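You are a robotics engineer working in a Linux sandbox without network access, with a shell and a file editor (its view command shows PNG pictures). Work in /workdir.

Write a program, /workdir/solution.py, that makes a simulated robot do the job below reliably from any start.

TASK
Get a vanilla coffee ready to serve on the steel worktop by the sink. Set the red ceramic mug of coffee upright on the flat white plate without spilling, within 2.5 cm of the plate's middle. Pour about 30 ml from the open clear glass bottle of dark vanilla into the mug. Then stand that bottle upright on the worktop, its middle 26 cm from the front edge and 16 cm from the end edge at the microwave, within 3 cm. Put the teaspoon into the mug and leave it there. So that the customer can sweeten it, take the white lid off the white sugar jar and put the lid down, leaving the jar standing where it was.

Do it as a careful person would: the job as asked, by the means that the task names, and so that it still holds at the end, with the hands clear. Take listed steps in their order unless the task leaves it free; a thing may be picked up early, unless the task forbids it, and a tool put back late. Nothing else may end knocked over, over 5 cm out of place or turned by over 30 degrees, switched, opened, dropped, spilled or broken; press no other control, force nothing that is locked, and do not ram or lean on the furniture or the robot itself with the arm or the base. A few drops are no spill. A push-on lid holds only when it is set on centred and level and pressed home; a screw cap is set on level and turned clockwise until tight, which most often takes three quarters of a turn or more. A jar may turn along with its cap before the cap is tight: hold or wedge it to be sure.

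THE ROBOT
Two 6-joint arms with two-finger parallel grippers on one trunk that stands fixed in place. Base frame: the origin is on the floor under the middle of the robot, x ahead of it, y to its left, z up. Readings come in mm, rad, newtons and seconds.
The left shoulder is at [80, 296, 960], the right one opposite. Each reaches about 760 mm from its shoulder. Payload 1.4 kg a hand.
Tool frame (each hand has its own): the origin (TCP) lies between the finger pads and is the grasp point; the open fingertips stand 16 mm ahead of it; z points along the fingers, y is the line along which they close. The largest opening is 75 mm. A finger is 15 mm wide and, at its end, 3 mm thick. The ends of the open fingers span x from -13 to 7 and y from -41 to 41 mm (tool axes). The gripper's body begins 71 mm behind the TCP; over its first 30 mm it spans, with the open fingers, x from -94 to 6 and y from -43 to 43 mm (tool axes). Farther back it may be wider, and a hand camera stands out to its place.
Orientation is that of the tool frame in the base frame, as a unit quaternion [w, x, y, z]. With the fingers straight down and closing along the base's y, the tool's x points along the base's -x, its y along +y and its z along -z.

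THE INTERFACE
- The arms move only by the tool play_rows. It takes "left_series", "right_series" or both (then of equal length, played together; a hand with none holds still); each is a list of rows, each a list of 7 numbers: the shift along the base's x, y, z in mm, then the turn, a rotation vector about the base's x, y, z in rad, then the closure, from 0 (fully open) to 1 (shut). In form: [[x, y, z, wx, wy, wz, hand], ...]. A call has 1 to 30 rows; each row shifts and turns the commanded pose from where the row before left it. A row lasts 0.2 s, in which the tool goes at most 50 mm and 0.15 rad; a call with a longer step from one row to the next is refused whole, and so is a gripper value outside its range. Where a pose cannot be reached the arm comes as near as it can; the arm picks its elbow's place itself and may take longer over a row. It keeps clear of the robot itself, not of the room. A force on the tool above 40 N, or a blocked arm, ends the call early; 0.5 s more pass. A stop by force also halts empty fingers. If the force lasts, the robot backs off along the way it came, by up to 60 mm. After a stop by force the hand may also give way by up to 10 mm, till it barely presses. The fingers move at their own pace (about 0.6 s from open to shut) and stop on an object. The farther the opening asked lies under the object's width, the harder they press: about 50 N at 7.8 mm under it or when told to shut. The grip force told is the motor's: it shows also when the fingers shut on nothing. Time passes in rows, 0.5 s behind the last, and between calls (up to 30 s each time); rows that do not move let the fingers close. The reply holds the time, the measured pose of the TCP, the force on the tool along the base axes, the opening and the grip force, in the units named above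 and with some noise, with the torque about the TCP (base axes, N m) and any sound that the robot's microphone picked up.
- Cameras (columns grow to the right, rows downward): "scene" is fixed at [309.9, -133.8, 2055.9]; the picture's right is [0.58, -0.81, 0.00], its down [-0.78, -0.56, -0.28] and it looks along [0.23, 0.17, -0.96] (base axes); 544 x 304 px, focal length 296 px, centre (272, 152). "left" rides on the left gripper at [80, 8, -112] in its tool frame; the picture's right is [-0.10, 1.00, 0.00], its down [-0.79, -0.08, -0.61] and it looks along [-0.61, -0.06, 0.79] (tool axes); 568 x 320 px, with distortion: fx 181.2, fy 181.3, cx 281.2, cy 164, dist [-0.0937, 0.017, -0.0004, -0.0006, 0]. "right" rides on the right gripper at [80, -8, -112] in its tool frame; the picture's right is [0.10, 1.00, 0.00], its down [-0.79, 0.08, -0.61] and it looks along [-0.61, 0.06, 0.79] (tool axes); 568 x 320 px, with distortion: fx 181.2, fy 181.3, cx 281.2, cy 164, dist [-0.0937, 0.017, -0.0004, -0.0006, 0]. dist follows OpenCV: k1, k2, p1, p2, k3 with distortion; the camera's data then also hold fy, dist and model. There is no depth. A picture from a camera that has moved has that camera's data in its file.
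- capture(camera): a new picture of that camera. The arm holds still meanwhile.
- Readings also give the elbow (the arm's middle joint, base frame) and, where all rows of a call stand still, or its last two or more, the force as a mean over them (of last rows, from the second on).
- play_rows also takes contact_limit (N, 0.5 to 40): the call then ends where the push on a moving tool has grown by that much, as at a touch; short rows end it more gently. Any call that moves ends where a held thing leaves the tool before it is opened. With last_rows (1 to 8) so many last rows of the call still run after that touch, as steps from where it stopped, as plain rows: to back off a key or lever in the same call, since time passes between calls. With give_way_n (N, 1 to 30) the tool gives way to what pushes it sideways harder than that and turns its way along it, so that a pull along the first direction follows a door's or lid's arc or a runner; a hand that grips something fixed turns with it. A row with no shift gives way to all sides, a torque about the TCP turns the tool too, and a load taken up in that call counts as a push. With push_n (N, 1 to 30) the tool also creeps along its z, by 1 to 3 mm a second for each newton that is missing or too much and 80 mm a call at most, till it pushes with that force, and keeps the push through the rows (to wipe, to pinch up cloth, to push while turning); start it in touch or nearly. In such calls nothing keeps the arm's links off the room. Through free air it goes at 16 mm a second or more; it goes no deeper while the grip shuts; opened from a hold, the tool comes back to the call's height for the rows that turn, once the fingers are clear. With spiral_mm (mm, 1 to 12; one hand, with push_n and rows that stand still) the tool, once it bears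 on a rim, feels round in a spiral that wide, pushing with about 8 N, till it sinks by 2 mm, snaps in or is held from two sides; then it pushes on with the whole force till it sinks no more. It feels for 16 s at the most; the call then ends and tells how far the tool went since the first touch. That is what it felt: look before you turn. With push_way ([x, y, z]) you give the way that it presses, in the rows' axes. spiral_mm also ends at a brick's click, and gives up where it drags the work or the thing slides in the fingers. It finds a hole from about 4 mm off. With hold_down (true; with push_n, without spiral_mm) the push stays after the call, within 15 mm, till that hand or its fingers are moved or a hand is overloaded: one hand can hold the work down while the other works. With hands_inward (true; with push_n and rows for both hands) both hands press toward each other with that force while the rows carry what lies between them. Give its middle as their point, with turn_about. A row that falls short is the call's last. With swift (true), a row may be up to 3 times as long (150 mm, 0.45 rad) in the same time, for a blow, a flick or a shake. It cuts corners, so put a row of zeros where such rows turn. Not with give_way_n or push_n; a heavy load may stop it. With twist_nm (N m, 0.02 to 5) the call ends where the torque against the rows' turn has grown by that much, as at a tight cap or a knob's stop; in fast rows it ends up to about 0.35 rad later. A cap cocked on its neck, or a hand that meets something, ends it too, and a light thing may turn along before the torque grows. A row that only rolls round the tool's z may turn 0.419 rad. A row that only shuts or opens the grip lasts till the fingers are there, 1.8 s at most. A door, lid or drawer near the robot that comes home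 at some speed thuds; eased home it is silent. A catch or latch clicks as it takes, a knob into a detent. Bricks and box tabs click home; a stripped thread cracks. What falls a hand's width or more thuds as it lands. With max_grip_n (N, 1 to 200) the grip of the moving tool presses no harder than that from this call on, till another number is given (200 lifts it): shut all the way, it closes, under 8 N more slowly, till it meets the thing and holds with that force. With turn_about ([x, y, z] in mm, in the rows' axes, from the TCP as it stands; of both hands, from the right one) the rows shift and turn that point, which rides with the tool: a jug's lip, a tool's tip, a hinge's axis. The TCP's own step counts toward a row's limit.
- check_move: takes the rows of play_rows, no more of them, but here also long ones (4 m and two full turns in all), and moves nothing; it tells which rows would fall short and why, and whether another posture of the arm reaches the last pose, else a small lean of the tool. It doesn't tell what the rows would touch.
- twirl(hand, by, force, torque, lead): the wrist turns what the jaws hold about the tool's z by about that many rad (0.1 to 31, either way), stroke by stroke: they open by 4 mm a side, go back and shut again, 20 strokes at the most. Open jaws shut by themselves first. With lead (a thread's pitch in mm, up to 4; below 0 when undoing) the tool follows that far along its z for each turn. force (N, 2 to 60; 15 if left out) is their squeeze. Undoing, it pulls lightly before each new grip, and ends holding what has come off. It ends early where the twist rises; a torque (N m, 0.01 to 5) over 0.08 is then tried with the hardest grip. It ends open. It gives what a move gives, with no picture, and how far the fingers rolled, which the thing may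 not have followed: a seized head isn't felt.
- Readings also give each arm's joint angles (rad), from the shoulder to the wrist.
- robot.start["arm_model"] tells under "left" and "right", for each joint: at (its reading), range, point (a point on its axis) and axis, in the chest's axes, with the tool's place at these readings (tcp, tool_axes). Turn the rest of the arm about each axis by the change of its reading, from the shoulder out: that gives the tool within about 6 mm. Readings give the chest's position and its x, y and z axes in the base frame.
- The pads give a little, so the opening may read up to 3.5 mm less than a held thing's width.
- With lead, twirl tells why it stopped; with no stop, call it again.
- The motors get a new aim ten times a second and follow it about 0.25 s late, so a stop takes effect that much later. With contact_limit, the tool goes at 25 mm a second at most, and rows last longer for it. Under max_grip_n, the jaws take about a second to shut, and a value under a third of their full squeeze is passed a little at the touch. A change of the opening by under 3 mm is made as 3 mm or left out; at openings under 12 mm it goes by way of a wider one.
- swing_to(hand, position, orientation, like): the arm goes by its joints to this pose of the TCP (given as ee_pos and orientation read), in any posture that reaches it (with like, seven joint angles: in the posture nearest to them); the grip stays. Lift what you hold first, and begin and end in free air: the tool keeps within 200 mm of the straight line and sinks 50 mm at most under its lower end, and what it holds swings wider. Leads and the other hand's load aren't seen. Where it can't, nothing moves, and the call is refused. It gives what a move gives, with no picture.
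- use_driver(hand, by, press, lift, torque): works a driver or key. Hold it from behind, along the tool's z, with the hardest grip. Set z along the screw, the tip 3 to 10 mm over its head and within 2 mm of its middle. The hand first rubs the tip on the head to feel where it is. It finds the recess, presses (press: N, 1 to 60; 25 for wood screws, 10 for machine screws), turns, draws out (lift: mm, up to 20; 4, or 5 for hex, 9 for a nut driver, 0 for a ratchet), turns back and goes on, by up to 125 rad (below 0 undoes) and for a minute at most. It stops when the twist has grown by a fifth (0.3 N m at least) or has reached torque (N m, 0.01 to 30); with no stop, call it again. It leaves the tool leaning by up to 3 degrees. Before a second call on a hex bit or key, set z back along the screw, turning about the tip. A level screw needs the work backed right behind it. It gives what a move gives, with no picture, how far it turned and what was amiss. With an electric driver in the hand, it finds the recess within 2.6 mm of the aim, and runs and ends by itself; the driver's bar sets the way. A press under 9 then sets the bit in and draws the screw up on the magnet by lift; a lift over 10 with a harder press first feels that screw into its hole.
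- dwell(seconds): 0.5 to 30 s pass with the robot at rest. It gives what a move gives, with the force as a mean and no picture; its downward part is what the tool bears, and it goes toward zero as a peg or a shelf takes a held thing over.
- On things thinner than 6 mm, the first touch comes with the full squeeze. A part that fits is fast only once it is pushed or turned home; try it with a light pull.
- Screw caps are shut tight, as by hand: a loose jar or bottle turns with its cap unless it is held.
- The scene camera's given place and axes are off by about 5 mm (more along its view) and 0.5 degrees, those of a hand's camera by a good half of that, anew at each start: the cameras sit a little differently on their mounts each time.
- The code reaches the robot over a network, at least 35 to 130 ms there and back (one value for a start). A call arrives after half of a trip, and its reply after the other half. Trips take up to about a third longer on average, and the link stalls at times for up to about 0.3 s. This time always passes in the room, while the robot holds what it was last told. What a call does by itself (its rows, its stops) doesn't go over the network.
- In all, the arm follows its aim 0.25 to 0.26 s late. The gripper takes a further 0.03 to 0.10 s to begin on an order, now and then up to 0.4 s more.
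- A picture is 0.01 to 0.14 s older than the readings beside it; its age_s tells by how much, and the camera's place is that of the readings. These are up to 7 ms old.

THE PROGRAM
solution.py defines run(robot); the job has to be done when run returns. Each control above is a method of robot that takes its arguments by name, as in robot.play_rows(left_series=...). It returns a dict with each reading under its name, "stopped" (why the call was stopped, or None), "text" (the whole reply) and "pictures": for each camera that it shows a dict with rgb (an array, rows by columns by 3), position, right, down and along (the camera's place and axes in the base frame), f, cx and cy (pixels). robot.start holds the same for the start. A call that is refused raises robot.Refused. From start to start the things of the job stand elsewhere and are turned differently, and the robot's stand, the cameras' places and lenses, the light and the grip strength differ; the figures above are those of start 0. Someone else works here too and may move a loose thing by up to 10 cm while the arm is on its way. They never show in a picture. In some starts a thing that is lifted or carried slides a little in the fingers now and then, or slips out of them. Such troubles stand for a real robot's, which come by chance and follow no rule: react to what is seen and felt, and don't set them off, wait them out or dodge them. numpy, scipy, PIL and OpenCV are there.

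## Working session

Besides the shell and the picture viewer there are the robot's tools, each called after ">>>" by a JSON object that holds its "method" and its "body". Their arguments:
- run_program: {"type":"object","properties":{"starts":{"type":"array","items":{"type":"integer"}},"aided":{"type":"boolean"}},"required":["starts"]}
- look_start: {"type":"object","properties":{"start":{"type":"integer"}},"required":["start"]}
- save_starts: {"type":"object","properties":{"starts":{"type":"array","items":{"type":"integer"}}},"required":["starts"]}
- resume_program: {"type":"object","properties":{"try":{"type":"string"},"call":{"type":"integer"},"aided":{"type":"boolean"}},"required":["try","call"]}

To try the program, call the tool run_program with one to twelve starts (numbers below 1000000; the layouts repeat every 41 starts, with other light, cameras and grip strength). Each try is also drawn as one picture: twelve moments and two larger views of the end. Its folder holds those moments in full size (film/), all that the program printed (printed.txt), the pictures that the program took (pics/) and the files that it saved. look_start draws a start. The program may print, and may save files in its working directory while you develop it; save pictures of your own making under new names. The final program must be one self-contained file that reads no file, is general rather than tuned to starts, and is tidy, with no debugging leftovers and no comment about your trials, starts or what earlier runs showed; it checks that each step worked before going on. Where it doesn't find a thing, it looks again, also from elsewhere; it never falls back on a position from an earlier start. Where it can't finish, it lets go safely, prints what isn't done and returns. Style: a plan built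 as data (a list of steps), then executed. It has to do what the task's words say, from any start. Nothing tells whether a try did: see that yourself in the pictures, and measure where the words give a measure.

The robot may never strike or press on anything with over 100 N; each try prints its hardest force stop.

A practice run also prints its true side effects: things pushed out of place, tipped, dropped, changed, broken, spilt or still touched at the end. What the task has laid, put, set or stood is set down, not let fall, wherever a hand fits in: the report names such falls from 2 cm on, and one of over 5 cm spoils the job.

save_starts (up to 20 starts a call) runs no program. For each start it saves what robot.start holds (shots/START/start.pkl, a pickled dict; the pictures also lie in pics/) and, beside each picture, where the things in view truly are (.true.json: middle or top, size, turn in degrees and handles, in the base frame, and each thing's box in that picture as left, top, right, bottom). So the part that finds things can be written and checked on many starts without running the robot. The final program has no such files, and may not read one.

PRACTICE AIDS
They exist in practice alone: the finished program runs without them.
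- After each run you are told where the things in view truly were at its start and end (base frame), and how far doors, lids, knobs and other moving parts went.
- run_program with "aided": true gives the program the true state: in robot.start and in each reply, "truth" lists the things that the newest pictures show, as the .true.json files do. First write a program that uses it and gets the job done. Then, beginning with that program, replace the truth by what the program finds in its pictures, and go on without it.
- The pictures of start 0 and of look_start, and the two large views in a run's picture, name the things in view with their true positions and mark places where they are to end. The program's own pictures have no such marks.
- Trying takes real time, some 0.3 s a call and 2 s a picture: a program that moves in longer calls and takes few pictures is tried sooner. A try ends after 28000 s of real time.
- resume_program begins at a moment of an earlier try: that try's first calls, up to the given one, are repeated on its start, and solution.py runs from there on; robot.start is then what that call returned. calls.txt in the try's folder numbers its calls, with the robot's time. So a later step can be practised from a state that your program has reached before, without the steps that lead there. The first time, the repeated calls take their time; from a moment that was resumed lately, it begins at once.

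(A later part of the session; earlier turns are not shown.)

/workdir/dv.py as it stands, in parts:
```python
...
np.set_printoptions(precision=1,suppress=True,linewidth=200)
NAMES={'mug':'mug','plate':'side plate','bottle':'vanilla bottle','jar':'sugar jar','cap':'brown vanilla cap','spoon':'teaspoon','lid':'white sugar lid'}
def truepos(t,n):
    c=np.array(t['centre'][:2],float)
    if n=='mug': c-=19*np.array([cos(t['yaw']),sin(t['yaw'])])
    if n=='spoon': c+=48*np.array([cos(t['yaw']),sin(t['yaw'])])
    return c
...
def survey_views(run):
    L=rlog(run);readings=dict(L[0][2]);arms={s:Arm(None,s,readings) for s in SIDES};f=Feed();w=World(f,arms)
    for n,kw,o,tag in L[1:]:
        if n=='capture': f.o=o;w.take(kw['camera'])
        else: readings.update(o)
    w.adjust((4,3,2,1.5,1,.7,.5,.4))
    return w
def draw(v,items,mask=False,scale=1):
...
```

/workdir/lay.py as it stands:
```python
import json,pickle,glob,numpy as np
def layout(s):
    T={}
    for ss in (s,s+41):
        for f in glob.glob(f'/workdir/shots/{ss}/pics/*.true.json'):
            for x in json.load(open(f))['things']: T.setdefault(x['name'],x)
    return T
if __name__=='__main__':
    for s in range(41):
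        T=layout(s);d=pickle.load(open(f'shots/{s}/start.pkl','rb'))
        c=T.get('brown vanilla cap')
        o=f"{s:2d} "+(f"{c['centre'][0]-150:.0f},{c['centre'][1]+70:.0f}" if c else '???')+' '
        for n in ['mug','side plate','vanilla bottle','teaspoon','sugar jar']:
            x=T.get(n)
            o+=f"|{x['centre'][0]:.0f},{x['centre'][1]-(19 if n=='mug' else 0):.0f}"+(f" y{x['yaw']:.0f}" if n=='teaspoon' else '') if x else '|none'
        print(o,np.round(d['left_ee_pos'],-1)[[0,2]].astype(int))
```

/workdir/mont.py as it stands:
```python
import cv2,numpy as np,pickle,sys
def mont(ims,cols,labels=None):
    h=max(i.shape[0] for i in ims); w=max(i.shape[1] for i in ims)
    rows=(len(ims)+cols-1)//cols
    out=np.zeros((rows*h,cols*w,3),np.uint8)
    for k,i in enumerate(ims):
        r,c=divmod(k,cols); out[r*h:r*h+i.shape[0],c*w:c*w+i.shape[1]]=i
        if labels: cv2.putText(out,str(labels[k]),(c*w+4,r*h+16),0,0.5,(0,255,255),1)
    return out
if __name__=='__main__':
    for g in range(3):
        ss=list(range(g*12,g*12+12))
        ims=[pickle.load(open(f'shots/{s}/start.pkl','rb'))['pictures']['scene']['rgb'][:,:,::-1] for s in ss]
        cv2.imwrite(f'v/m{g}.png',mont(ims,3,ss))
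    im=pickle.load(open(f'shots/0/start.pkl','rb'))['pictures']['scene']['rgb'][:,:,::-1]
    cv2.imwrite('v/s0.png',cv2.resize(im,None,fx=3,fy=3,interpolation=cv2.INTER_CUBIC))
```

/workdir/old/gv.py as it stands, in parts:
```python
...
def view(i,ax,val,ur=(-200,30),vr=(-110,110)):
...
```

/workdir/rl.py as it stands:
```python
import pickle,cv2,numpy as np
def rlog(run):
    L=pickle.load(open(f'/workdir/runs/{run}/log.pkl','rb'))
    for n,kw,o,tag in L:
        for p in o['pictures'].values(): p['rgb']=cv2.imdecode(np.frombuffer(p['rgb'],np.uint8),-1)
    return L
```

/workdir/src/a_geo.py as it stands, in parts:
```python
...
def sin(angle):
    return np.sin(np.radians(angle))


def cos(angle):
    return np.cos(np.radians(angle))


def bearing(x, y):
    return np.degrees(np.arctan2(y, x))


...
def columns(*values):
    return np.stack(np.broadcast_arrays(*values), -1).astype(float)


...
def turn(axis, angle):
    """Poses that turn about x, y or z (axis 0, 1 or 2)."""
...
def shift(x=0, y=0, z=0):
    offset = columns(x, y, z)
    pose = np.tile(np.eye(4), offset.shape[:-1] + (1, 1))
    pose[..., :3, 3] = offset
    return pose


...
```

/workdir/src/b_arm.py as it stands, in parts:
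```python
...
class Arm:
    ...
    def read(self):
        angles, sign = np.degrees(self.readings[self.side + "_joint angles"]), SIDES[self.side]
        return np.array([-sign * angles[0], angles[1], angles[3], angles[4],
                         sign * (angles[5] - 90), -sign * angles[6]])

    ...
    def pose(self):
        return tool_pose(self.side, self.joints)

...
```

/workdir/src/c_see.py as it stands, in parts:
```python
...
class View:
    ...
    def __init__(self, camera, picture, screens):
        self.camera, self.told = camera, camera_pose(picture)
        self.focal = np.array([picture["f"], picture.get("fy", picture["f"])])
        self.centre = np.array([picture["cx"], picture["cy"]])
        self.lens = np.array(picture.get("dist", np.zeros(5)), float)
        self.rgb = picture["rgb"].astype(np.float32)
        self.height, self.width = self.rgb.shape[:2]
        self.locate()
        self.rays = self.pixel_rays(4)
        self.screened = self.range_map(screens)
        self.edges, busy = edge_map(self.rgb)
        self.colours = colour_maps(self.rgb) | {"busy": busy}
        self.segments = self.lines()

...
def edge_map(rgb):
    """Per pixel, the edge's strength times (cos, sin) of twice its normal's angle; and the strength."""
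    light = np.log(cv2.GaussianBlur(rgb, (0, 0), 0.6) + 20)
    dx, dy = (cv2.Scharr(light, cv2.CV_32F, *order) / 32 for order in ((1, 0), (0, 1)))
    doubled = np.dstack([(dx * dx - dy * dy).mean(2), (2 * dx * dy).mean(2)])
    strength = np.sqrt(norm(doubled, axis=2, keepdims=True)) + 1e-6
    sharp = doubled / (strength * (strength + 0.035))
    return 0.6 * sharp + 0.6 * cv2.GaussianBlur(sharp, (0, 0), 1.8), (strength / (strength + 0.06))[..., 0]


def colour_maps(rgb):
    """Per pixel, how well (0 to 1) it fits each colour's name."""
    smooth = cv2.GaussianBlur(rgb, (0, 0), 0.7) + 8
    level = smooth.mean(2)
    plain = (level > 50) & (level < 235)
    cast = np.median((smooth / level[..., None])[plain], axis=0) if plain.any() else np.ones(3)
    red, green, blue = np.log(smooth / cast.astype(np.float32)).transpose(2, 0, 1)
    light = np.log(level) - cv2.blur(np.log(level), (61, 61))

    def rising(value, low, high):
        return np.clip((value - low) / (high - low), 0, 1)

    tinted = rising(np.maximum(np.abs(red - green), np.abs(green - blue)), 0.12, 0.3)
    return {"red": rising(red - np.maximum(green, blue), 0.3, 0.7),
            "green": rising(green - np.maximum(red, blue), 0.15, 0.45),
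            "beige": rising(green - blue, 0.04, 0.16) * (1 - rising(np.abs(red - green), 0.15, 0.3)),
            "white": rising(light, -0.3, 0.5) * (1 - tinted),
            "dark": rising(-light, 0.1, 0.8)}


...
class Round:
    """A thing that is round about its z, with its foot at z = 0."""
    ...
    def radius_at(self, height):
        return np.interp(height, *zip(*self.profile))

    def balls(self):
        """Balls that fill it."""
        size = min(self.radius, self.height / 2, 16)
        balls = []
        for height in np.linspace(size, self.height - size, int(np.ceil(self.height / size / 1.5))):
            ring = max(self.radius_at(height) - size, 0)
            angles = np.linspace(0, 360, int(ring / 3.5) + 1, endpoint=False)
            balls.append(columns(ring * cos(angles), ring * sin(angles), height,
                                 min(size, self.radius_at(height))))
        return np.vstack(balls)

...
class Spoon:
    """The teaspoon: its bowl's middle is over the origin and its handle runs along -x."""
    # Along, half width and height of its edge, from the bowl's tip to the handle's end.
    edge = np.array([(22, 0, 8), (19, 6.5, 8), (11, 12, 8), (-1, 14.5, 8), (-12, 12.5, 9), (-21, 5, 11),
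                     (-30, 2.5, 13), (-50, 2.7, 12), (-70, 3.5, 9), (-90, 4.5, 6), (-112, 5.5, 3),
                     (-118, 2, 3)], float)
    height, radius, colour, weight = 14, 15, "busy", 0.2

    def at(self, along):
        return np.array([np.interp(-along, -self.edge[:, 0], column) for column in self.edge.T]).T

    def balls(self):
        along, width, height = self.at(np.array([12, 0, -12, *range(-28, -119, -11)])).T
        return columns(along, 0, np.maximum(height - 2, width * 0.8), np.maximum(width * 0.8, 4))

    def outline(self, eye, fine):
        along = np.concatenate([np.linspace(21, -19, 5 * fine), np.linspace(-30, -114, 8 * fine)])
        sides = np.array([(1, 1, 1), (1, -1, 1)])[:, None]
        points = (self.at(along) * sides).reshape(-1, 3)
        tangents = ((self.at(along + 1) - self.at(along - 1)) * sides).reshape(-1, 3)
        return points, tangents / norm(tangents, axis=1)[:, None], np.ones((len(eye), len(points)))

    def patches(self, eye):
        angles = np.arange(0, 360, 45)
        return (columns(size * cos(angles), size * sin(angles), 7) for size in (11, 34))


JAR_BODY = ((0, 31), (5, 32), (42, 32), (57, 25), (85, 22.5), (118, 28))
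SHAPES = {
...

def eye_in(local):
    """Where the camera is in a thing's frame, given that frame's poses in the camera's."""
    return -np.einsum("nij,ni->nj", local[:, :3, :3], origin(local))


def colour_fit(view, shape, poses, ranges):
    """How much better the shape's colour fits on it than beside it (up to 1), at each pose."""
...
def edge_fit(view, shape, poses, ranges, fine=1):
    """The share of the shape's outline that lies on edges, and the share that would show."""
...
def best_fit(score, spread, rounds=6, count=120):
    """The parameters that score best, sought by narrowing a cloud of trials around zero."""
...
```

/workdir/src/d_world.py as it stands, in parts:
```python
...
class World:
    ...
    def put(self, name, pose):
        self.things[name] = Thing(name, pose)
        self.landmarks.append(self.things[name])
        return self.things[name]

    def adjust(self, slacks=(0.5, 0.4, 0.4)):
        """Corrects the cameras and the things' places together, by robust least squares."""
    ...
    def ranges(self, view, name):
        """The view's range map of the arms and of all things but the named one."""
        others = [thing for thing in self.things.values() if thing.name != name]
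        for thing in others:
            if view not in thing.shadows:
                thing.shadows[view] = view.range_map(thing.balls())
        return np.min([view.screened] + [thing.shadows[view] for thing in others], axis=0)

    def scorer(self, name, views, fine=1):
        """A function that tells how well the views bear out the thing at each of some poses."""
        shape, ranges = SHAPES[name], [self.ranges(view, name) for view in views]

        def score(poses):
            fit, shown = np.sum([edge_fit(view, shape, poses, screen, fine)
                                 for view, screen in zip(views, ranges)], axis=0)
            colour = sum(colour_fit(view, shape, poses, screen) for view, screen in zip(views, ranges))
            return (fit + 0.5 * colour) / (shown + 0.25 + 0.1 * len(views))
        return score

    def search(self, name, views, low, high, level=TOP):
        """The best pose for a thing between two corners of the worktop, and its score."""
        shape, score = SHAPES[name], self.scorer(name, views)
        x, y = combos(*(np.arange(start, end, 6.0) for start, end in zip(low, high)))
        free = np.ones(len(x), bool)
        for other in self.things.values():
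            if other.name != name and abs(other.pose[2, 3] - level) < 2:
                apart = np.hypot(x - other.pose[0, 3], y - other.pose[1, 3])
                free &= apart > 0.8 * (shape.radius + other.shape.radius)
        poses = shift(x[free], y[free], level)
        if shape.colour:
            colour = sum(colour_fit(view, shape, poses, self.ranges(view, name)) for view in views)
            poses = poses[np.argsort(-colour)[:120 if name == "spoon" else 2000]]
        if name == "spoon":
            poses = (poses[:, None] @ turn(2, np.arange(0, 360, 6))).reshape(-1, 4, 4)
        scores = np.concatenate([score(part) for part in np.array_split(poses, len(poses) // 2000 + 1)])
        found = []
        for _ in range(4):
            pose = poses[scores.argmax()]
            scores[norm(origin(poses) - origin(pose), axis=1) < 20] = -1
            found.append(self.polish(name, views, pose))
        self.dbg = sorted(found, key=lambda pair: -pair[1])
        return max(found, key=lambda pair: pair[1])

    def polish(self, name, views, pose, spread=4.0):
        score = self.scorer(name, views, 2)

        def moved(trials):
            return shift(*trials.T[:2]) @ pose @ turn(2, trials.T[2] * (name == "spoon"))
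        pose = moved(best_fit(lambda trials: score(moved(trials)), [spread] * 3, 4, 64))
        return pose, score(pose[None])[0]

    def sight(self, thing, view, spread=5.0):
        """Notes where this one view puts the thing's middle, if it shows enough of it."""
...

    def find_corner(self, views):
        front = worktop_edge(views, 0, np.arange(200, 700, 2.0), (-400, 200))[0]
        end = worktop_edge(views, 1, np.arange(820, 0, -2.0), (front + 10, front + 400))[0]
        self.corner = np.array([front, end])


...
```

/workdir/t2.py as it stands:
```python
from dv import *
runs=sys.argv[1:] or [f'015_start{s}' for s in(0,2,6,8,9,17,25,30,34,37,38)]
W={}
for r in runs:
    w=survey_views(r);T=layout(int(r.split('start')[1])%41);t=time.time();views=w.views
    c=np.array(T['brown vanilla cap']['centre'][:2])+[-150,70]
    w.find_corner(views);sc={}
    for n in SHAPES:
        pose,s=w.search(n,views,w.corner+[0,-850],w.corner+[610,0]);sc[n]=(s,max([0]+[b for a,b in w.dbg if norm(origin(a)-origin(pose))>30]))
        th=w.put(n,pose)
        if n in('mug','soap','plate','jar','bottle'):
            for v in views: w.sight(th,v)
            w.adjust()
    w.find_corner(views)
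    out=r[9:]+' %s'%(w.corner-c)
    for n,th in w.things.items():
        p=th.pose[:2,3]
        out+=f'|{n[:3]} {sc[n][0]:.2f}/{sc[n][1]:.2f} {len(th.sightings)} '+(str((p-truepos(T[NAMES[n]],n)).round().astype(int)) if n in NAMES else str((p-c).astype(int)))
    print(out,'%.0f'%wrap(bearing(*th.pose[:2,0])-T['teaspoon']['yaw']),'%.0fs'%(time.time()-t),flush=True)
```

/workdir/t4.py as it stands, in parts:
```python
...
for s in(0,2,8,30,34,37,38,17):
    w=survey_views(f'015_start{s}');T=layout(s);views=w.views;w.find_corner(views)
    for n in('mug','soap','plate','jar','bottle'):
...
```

```bash
cd /workdir; python - <<'E'
s=open('src/c_see.py').read()
a=s.index('JAR_BODY =');b=s.index('def eye_in')
s=s[:a]+'''JAR_BODY = ((0, 31), (5, 31.5), (42, 31.5), (57, 24.3), (85, 22.4), (118, 28.2))
SPOON_BOWL = Round(((0, 14), (7, 14)), (), (), "busy", (0, 7))
SHAPES = {
    "mug": Round(((0, 35), (6, 36), (95, 39.5)), ((95, 38),), ((1, 35),), "red", (15, 80), 4.0),
    "soap": Round(((0, 33), (123, 33), (141, 20), (153, 12), (190, 10)), (), ((0, 33),), "green", (8, 125)),
    "plate": Round(((0, 70), (20, 100)), ((19.5, 100),), (), "white", (0, 20)),
    "jar": Round(JAR_BODY + ((119.5, 33), (145, 33)), ((144.5, 32.5),), ((0, 31), (119.5, 33)),
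                 None, (90, 140), 2.2),
    "bowl": Round(((0, 36), (8, 36), (33, 62.5), (50, 69.5), (66, 75.5)), ((66, 75.5),), ((0, 36),),
                  None, (35, 62)),
    "bottle": Round(((0, 24), (4, 25), (90, 25), (110, 22), (128, 15), (140, 11.5), (154, 11.5)),
                    ((154, 11),), ((1, 24), (18.5, 25), (70, 25)), "beige", (25, 64), 1.8),
    "spoon": Spoon(),
    "cap": Round(((0, 14.5), (16, 14.5)), ((16, 14.5),), ((0, 14.5),), "dark", (0, 16)),
}


'''+s[b:]
s=s.replace('''        angles = np.arange(0, 360, 45)
        return (columns(size * cos(angles), size * sin(angles), 7) for size in (11, 34))
''','''        on = [(14, 0), (0, 9), (0, -9), (-12, 0)] + [(along, 0) for along in range(-35, -116, -15)]
        off = [(44, 0), (-142, 0), (22, 30), (22, -30), (-20, 28), (-20, -28), (-60, 22), (-60, -22),
               (-110, 24), (-110, -24)]
        return (columns(*np.transpose(points), 7) for points in (on, off))
''')
open('src/c_see.py','w').write(s)
s=open('src/d_world.py').read()
s=s.replace('''            colour = sum(colour_fit(view, shape, poses, self.ranges(view, name)) for view in views)
''','''            probe = SPOON_BOWL if name == "spoon" else shape
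            colour = sum(colour_fit(view, probe, poses, self.ranges(view, name)) for view in views)
''').replace('''        free = np.ones(len(x), bool)
''','''        free = self.on_worktop(x, y, -10)
''').replace('''    def find_corner(''','''    def on_worktop(self, x, y, margin):
        """Whether places lie this far inside the flat part between the microwave and the sink."""
        depth, length = x - self.corner[0], self.corner[1] - y
        return ((depth > margin) & (depth < 590 - margin) & (length > margin) &
                ((length < 775 - margin) | (depth < 80 - margin)))

    def find_corner(''')
open('src/d_world.py','w').write(s)
E
python t2.py
```

```text
0 [ 0. -4.]|mug 0.80/0.00 7 [ 1 -2]|soa 0.58/0.00 6 [ 547 -603]|pla 0.97/0.00 7 [ 0 -1]|jar 0.52/0.10 7 [ 0 -1]|bow 0.50/0.00 0 [ 503 -383]|bot 0.38/0.00 7 [-3 -3]|spo 0.58/0.56 0 [ -50 -376]|cap 0.43/0.37 0 [-3 -4] -35 8s
2 [-4.  0.]|mug 0.85/0.00 7 [-5  0]|soa 0.51/0.00 6 [ 543 -602]|pla 1.00/0.00 7 [-4  0]|jar 0.47/0.00 7 [-4  0]|bow 0.51/0.00 0 [ 444 -471]|bot 0.33/0.00 4 [-3  0]|spo 0.57/0.55 0 [-4 -2]|cap 0.50/0.41 0 [-6 -1] -76 9s
6 [ 8. -4.]|mug 0.79/0.00 7 [ 6 -1]|soa 0.53/0.00 6 [ 555 -604]|pla 0.83/0.00 7 [ 6 -2]|jar 0.48/0.08 7 [ 6 -5]|bow 0.50/0.00 0 [ 453 -354]|bot 0.28/0.09 3 [ 6 -3]|spo 0.52/0.50 0 [139 -18]|cap 0.73/0.42 0 [ 3 -4] -146 8s
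8 [-8. -4.]|mug 0.93/0.00 7 [-8 -2]|soa 0.49/0.00 5 [ 542 -604]|pla 0.92/0.00 7 [-7 -3]|jar 0.50/0.12 7 [-8 -2]|bow 0.49/0.00 0 [ 441 -464]|bot 0.43/0.20 6 [-7 -3]|spo 0.55/0.50 0 [-7  0]|cap 0.51/0.42 0 [ 357 -534] 86 8s
9 [ 6. 10.]|mug 0.78/0.00 6 [2 5]|soa 0.50/0.20 5 [ 557 -593]|pla 0.95/0.00 7 [3 5]|jar 0.42/0.12 7 [5 5]|bow 0.48/0.00 0 [ 533 -376]|bot 0.28/0.09 2 [-2 -2]|spo 0.61/0.58 0 [   6 -279]|cap 0.44/0.38 0 [ 382 -522] -19 8s
17 [-8.  0.]|mug 0.79/0.00 7 [-9  1]|soa 0.39/0.00 4 [ 535 -599]|pla 0.81/0.00 7 [-8  0]|jar 0.47/0.00 7 [-9 -1]|bow 0.50/0.00 0 [ 441 -463]|bot 0.39/0.00 5 [-9  2]|spo 0.63/0.55 0 [-9 -3]|cap 0.54/0.42 0 [-9  2] -107 8s
25 [-10.  -4.]|mug 0.57/0.00 3 [-10   1]|soa 0.33/0.14 5 [ 535 -599]|pla 0.87/0.00 7 [-10   0]|jar 0.46/0.11 7 [-10   0]|bow 0.48/0.00 0 [ 435 -474]|bot 0.25/0.08 2 [-7 -1]|spo 0.50/0.50 0 [-7 -2]|cap 0.63/0.41 0 [-10  -2] -180 8s
30 [-2.  0.]|mug 0.89/0.00 7 [-3  1]|soa 0.50/0.00 6 [ 544 -600]|pla 0.98/0.00 7 [-4  0]|jar 0.47/0.00 7 [-5  0]|bow 0.51/0.00 0 [ 446 -418]|bot 0.33/0.00 3 [-2  1]|spo 0.55/0.53 0 [  87 -265]|cap 0.62/0.44 0 [-6  1] 83 8s
34 [ 8. -8.]|mug 0.84/0.00 7 [ 6 -5]|soa 0.52/0.00 6 [ 554 -608]|pla 1.02/0.00 7 [ 8 -6]|jar 0.51/0.11 7 [ 7 -7]|bow 0.51/0.00 0 [ 454 -359]|bot 0.38/0.11 6 [ 7 -8]|spo 0.55/0.44 0 [ 9 -7]|cap 0.47/0.42 0 [ 384 -536] 163 8s
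37 [-2.  0.]|mug 0.75/0.00 7 [-3  0]|soa 0.55/0.00 7 [ 546 -601]|pla 0.83/0.00 7 [-1  0]|jar 0.47/0.09 7 [-2  0]|bow 0.43/0.00 0 [ 548 -382]|bot 0.32/0.11 5 [1 0]|spo 0.55/0.54 0 [336 506]|cap 0.60/0.47 0 [-4  0] 43 8s
38 [8. 0.]|mug 0.73/0.00 7 [7 0]|soa 0.61/0.00 6 [ 554 -599]|pla 0.83/0.00 7 [6 1]|jar 0.47/0.10 7 [6 1]|bow 0.47/0.00 0 [ 544 -379]|bot 0.28/0.15 4 [5 0]|spo 0.59/0.57 0 [528 415]|cap 0.48/0.34 0 [ 3 -1] 148 8s
```

```bash
cd /workdir; python - <<'E'
s=open('src/c_see.py').read()
s=s.replace('''        self.edges, busy = edge_map(self.rgb)
        self.colours = colour_maps(self.rgb) | {"busy": busy}
''','''        self.edges, self.colours = edge_map(self.rgb), colour_maps(self.rgb)
''').replace(", (strength / (strength + 0.06))[..., 0]","").replace("normal's angle; and the strength.","normal's angle.")
s=s.replace('''            "dark": rising(-light, 0.1, 0.8)}''','''            "dark": rising(-light, 0.1, 0.8),
            "speck": cv2.blur(rising(np.abs(speck), 0.04, 0.25), (2, 2))}''').replace('''
    def rising(''','''    speck = np.log((level + 10) / (cv2.medianBlur(np.minimum(level, 255).astype(np.uint8), 25) + 10.0))

    def rising(''').replace('"busy"','"speck"').replace('cv2.blur(rising(np.abs(speck), 0.04, 0.25), (2, 2))','cv2.GaussianBlur(rising(np.abs(speck), 0.04, 0.2), (0, 0), 0.8)').replace('+ 10.0))','+ np.float32(10)))')
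open('src/c_see.py','w').write(s)
s=open('src/d_world.py').read()
s=s.replace('''        return np.min([view.screened] + [thing.shadows[view] for thing in others], axis=0)
''','''        sooner = 60 if SHAPES[name].radius < 20 else 0      # small things are lost beside large ones
        return np.min([view.screened] + [thing.shadows[view] - sooner for thing in others], axis=0)
''').replace('''            return (fit + 0.5 * colour) /''','''            share = 0.67 if name == "spoon" else 0.33
            return 1.5 * ((1 - share) * fit + share * colour) /''')
open('src/d_world.py','w').write(s)
s=open('t2.py').read()
s=s.replace("bearing(*th.pose[:2,0])","bearing(*w.things['spoon'].pose[:2,0])").replace("for n,th in w.things.items():","for n,th in list(w.things.items())[5:]:")
open('t2.py','w').write(s)
E
python t2.py
```

```text
0 [ 2. -4.]|bot 0.38/0.00 7 [-3 -3]|spo 0.63/0.62 0 [ 2 -1]|cap 0.44/0.37 0 [-3 -4] -1 8s
2 [-4.  0.]|bot 0.33/0.00 4 [-3  0]|spo 0.73/0.70 0 [-4 -9]|cap 0.50/0.35 0 [-6 -1] -3 8s
6 [ 8. -4.]|bot 0.28/0.09 3 [ 6 -3]|spo 0.64/0.58 0 [127 -57]|cap 0.73/0.43 0 [ 4 -4] -41 8s
8 [-8. -4.]|bot 0.43/0.20 6 [-7 -3]|spo 0.66/0.55 0 [-5 -4]|cap 0.44/0.42 0 [ 366 -541] 3 9s
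9 [ 6. 10.]|bot 0.28/0.09 2 [-2 -2]|spo 0.63/0.60 0 [116  97]|cap 0.38/0.34 0 [ -35 -424] 79 8s
17 [-8.  0.]|bot 0.39/0.00 5 [-9  2]|spo 0.79/0.61 0 [-8  0]|cap 0.54/0.40 0 [-9  2] -3 8s
25 [-10.  -4.]|bot 0.25/0.08 2 [-7 -1]|spo 0.62/0.59 0 [107  34]|cap 0.63/0.40 0 [-10  -2] 83 8s
30 [-2.  0.]|bot 0.33/0.00 3 [-2  1]|spo 0.76/0.68 0 [ 92 107]|cap 0.63/0.37 0 [-6  1] 179 8s
34 [ 8. -8.]|bot 0.38/0.11 6 [ 7 -8]|spo 0.65/0.60 0 [ 7 -6]|cap 0.42/0.36 0 [  6 -10] 0 9s
37 [-2.  0.]|bot 0.32/0.11 5 [1 0]|spo 0.67/0.59 0 [ 1 -3]|cap 0.60/0.32 0 [-4  0] 0 7s
38 [8. 0.]|bot 0.28/0.15 4 [5 0]|spo 0.57/0.56 0 [233 -45]|cap 0.49/0.37 0 [ 3 -1] 79 7s
```

```bash
cd /workdir; cat > t5.py <<'E'
from dv import *
ims=[]
for s in(9,30):
    w=survey_views(f'015_start{s}');T=layout(s);views=w.views;w.find_corner(views)
    for n in list(SHAPES)[:7]:
        th=w.put(n,w.search(n,views,w.corner+[0,-850],w.corner+[610,0])[0])
        if n!='spoon':
            for v in views: w.sight(th,v)
            w.adjust()
    t=T['teaspoon'];P=w.polish('spoon',views,shift(*truepos(t,'spoon'),910)@turn(2,t['yaw']))[0]
    for Q in (P,th.pose): print([np.round([edge_fit(v,th.shape,Q[None],w.ranges(v,'spoon'),2)[k][0] for k in(0,1)]+[colour_fit(v,th.shape,Q[None],w.ranges(v,'spoon'))[0]],2).tolist() for v in views])
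    for i in (0,4,6):
        v=views[i];ims.append(draw(v,[(th.shape,th.pose),(th.shape,P)]))
    for i in (0,4,6):
        v=views[i];m=cv2.cvtColor((v.colours['speck']*255).astype(np.uint8),8);m[cv2.resize(w.ranges(v,'spoon'),(v.width,v.height),interpolation=0)<9000,0]=160
        ims.append(m if i==0 else m[::-1,::-1])
cv2.imwrite('v/a.png',mont(ims,3))
E
python t5.py
```

```text
[[0.43, 1.0, 0.52], [0.19, 0.9, 0.25], [0.33, 0.9, 0.66], [0.25, 1.0, 0.32], [0.42, 0.88, 0.43], [0.0, 0.27, 0.23], [0.11, 0.38, 0.26]]
[[0.0, 0.27, 0.11], [0.18, 0.38, 0.14], [0.11, 0.35, 0.25], [0.07, 0.46, 0.51], [0.1, 0.46, 0.35], [0.08, 0.29, 0.13], [0.09, 0.42, 0.35]]
[[0.32, 1.0, 0.16], [0.41, 0.85, 0.34], [0.45, 1.0, 0.52], [0.27, 1.0, 0.53], [0.35, 1.0, 0.65], [0.01, 0.04, 0.07], [0.36, 0.85, 0.67]]
[[0.02, 0.1, 0.05], [0.19, 0.4, 0.41], [0.14, 0.4, 0.46], [0.07, 0.35, 0.31], [0.05, 0.48, 0.39], [0.05, 0.33, 0.32], [0.12, 0.46, 0.35]]
```

View /workdir/v/a.png

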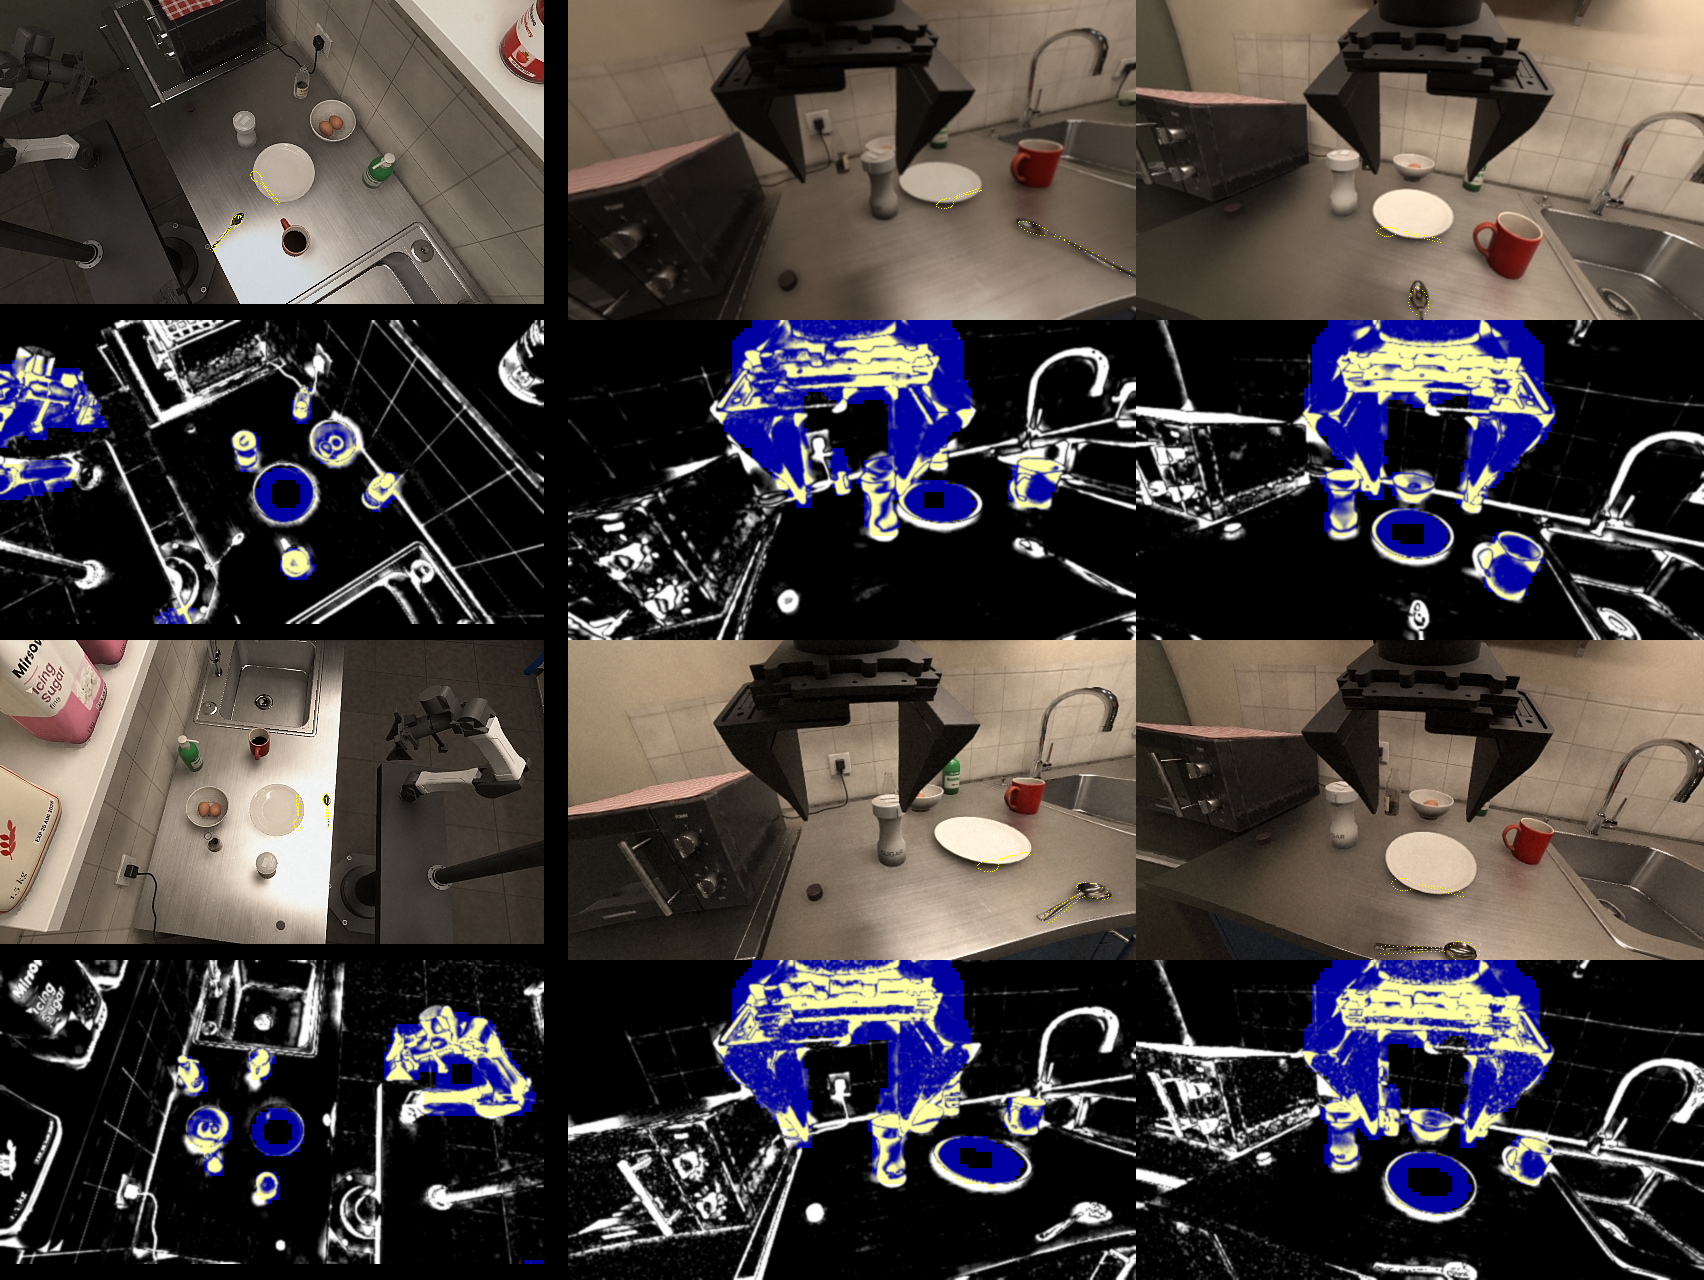

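```bash
cd /workdir; python - <<'E'
s=open('src/c_see.py').read()
import re
a=s.index('    speck = np.log(');b=s.index('\n',a)
s=s[:a]+'''    speck = np.maximum(*(cv2.morphologyEx(np.log(level), kind, np.ones((13, 13)))
                         for kind in (cv2.MORPH_TOPHAT, cv2.MORPH_BLACKHAT)))'''+s[b:]
s=s.replace('rising(np.abs(speck), 0.04, 0.2)','rising(speck, 0.06, 0.25)')
s=s.replace('''            ring = max(self.radius_at(height) - size, 0)
            angles = np.linspace(0, 360, int(ring / 3.5) + 1, endpoint=False)
            balls.append(columns(ring * cos(angles), ring * sin(angles), height,
                                 min(size, self.radius_at(height))))
''','''            radius = self.radius_at(height + size / 2)
            for ring in np.arange(max(radius - size, 0), -1e-6, -2.5 * size):
                angles = np.linspace(0, 360, int(ring / 3.5) + 1, endpoint=False)
                balls.append(columns(ring * cos(angles), ring * sin(angles), height, min(size, radius)))
''')
open('src/c_see.py','w').write(s)
s=open('src/d_world.py').read()
a=s.index('        sooner = 60');b=s.index('    def scorer')
s=s[:a]+'''        shadows = np.min([view.screened + 1e4] + [thing.shadows[view] for thing in others], axis=0)
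        if SHAPES[name].radius < 20:        # a small thing is lost next to a large one's outline
            shadows = cv2.erode(shadows, np.ones((3, 3))) - 60
        return np.minimum(view.screened, shadows)

'''+s[b:]
s=s.replace('(shown + 0.25 + 0.1 * len(views))','(0.7 * shown + 0.1 + 0.3 * len(views))')
open('src/d_world.py','w').write(s)
E
python t2.py
cat > t6.py <<'E'
from dv import *
Ws=[]
for s in(0,2,8,30,34,37,38,17,9,6):
    w=survey_views(f'015_start{s}');T=layout(s);views=w.views;w.find_corner(views)
    for n in('mug','soap','plate','jar','bottle'):
        th=w.put(n,w.search(n,views,w.corner+[0,-850],w.corner+[610,0])[0])
        for v in views: w.sight(th,v)
        w.adjust()
    t=T['teaspoon'];off=w.things['plate'].pose[:2,3]-truepos(T['side plate'],'plate')
    Ws.append((w,shift(*(truepos(t,'spoon')+off),910)@turn(2,t['yaw'])))
R=[[w.ranges(v,'spoon') for v in w.views] for w,P in Ws];sp=Spoon();E0=Spoon.edge.copy()
def sc(d):
    e=E0.copy();e[:,2]+=np.interp(-e[:,0],[-22,0,22,45,80,118],d[:6]);e[:,1]*=1+np.interp(-e[:,0],[-22,0,22,45,80,118],d[6:12]);e[1:7,0]+=d[12]*np.array([0,.2,.5,.8,1,1]);sp.edge=e
    return np.mean([(lambda a:a[0]/(a[1]+.5))(np.sum([edge_fit(v,sp,P[None],r,3) for v,r in zip(w.views,rr)],axis=0))[0] for (w,P),rr in zip(Ws,R)])
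d=best_fit(lambda t:np.array([sc(x) for x in t]),[3]*6+[.15]*6+[3],12,80);print(sc(0*d),sc(d));print(sp.edge.tolist().__repr__() if 0 else sp.edge.T)
E
python t6.py
```

```text
0 [ 0. -4.]|bot 0.43/0.00 7 [-3 -3]|spo 0.78/0.60 0 [ 1 -1]|cap 0.45/0.40 0 [-3 -4] -0 8s
2 [-4.  0.]|bot 0.35/0.00 4 [-3  0]|spo 0.81/0.64 0 [-5 -6]|cap 0.52/0.39 0 [-6 -2] -1 7s
6 [ 8. -4.]|bot 0.31/0.10 3 [ 6 -3]|spo 0.68/0.62 0 [7 0]|cap 0.75/0.40 0 [ 3 -4] -2 8s
8 [-8. -4.]|bot 0.46/0.17 6 [-7 -3]|spo 0.68/0.65 0 [-5 -2]|cap 0.45/0.43 0 [-8 -3] 4 7s
9 [ 6. 10.]|bot 0.29/0.00 2 [-2 -2]|spo 0.73/0.55 0 [6 6]|cap 0.38/0.35 0 [-1 10] 1 7s
17 [-8.  0.]|bot 0.43/0.00 5 [-9  2]|spo 0.89/0.67 0 [-9  1]|cap 0.62/0.40 0 [-9  2] -3 7s
25 [-10.  -4.]|bot 0.27/0.09 2 [-7 -2]|spo 0.65/0.53 0 [-3 -2]|cap 0.70/0.43 0 [-10  -2] 2 7s
30 [-2.  0.]|bot 0.36/0.00 3 [-2  1]|spo 0.73/0.64 0 [-3  0]|cap 0.70/0.37 0 [-6  1] 3 8s
34 [ 8. -8.]|bot 0.41/0.12 6 [ 7 -8]|spo 0.76/0.62 0 [ 7 -6]|cap 0.43/0.37 0 [ 4 -9] 1 7s
37 [-2.  0.]|bot 0.34/0.11 5 [1 0]|spo 0.79/0.61 0 [ 1 -3]|cap 0.67/0.32 0 [-4  0] -0 8s
38 [8. 0.]|bot 0.31/0.16 4 [5 0]|spo 0.64/0.52 0 [ 0 -4]|cap 0.48/0.39 0 [ 3 -1] 3 8s
0.38004778000297 0.40294303617698607
[[  22.    19.     9.9   -3.8  -16.5  -26.6  -35.6  -50.   -70.   -90.  -112.  -118. ]
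 [   0.     7.2   13.2   15.8   13.6    5.4    2.8    3.1    3.3    4.     5.5    2. ]
 [  10.2   10.     9.6    8.9    9.3   10.9   11.9    9.     5.1    2.1    0.1    0.4]]
```

```bash
cd /workdir; python - <<'E'
s=open('src/c_see.py').read()
a=s.index('    edge = np.array([(22, 0, 8)');b=s.index('    height, radius, colour, weight = 14')
s=s[:a]+'''    edge = np.array([(22, 0, 10), (19, 7, 10), (10, 12.5, 9.5), (-3, 14.7, 9), (-16, 12.5, 9.5),
                     (-26, 5, 11.5), (-35, 2.7, 13), (-50, 3, 10.5), (-70, 3.3, 7), (-90, 4.2, 4),
                     (-112, 5.5, 2), (-118, 2, 2)], float)
'''+s[b:]
s=s.replace('np.linspace(21, -19, 5 * fine), np.linspace(-30, -114, 8 * fine)','np.linspace(21, -23, 6 * fine), np.linspace(-34, -114, 7 * fine)')
open('src/c_see.py','w').write(s)
s=open('t2.py').read()
s=s.replace("        th=w.put(n,pose)","        if n in('spoon','cap'): print('    ',n,[((a[:2,3]-w.corner).astype(int).tolist(),int(bearing(*a[:2,0])),round(float(b),2)) for a,b in w.dbg])\n        th=w.put(n,pose)")
open('t2b.py','w').write(s)
E
python t2b.py 015_start{0,6,8,9,34,38}
```

```text
     spoon [([130, -444], 34, 0.79), ([129, -444], 34, 0.78), ([132, -439], 36, 0.71), ([52, -501], -142, 0.61)]
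     cap [([140, -72], 0, 0.45), ([592, -46], 0, 0.4), ([594, -74], 0, 0.38), ([594, -775], 0, 0.35)]
0 [ 0. -4.]|bot 0.43/0.00 7 [-3 -3]|spo 0.79/0.61 0 [3 0]|cap 0.45/0.40 0 [-3 -4] -0 8s
     spoon [([6, -322], 143, 0.69), ([215, -782], -4, 0.62), ([232, -786], -7, 0.56), ([107, -778], 178, 0.56)]
     cap [([141, -67], 0, 0.75), ([601, -768], 0, 0.4), ([603, -747], 0, 0.38), ([567, -32], 0, 0.32)]
6 [ 8. -4.]|bot 0.31/0.10 3 [ 6 -3]|spo 0.69/0.62 0 [7 0]|cap 0.75/0.40 0 [ 3 -4] -2 8s
     spoon [([38, -577], -82, 0.68), ([8, -484], 83, 0.66), ([8, -492], 84, 0.64), ([6, -580], -88, 0.58)]
     cap [([146, -70], 0, 0.45), ([596, -710], 0, 0.43), ([598, -711], 0, 0.43), ([585, -88], 0, 0.38)]
8 [-8. -4.]|bot 0.46/0.17 6 [-7 -3]|spo 0.68/0.66 0 [-6 -2]|cap 0.45/0.43 0 [-8 -3] 3 7s
     spoon [([110, -495], 19, 0.73), ([223, -785], -3, 0.56), ([19, -525], -160, 0.55), ([192, -786], -6, 0.52)]
     cap [([140, -63], 0, 0.38), ([601, -718], 0, 0.35), ([599, -775], 0, 0.35), ([601, -719], 0, 0.34)]
9 [ 6. 10.]|bot 0.29/0.00 2 [-2 -2]|spo 0.73/0.56 0 [7 7]|cap 0.38/0.35 0 [-1 10] 1 8s
     spoon [([73, -605], -161, 0.78), ([163, -573], 20, 0.61), ([129, -785], -179, 0.54), ([194, -785], 1, 0.53)]
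     cap [([152, -77], 0, 0.43), ([598, -60], 0, 0.37), ([602, -98], 0, 0.33), ([556, -83], 0, 0.31)]
34 [ 8. -8.]|bot 0.41/0.12 6 [ 7 -8]|spo 0.78/0.61 0 [ 7 -7]|cap 0.43/0.37 0 [ 4 -9] 1 8s
     spoon [([18, -462], -144, 0.65), ([15, -466], -143, 0.6), ([27, -456], -145, 0.59), ([101, -404], 37, 0.5)]
     cap [([151, -72], 0, 0.48), ([598, -81], 0, 0.39), ([596, -49], 0, 0.38), ([566, -92], 0, 0.33)]
38 [8. 0.]|bot 0.31/0.16 4 [5 0]|spo 0.65/0.50 0 [ 1 -4]|cap 0.48/0.39 0 [ 3 -1] 3 7s
```

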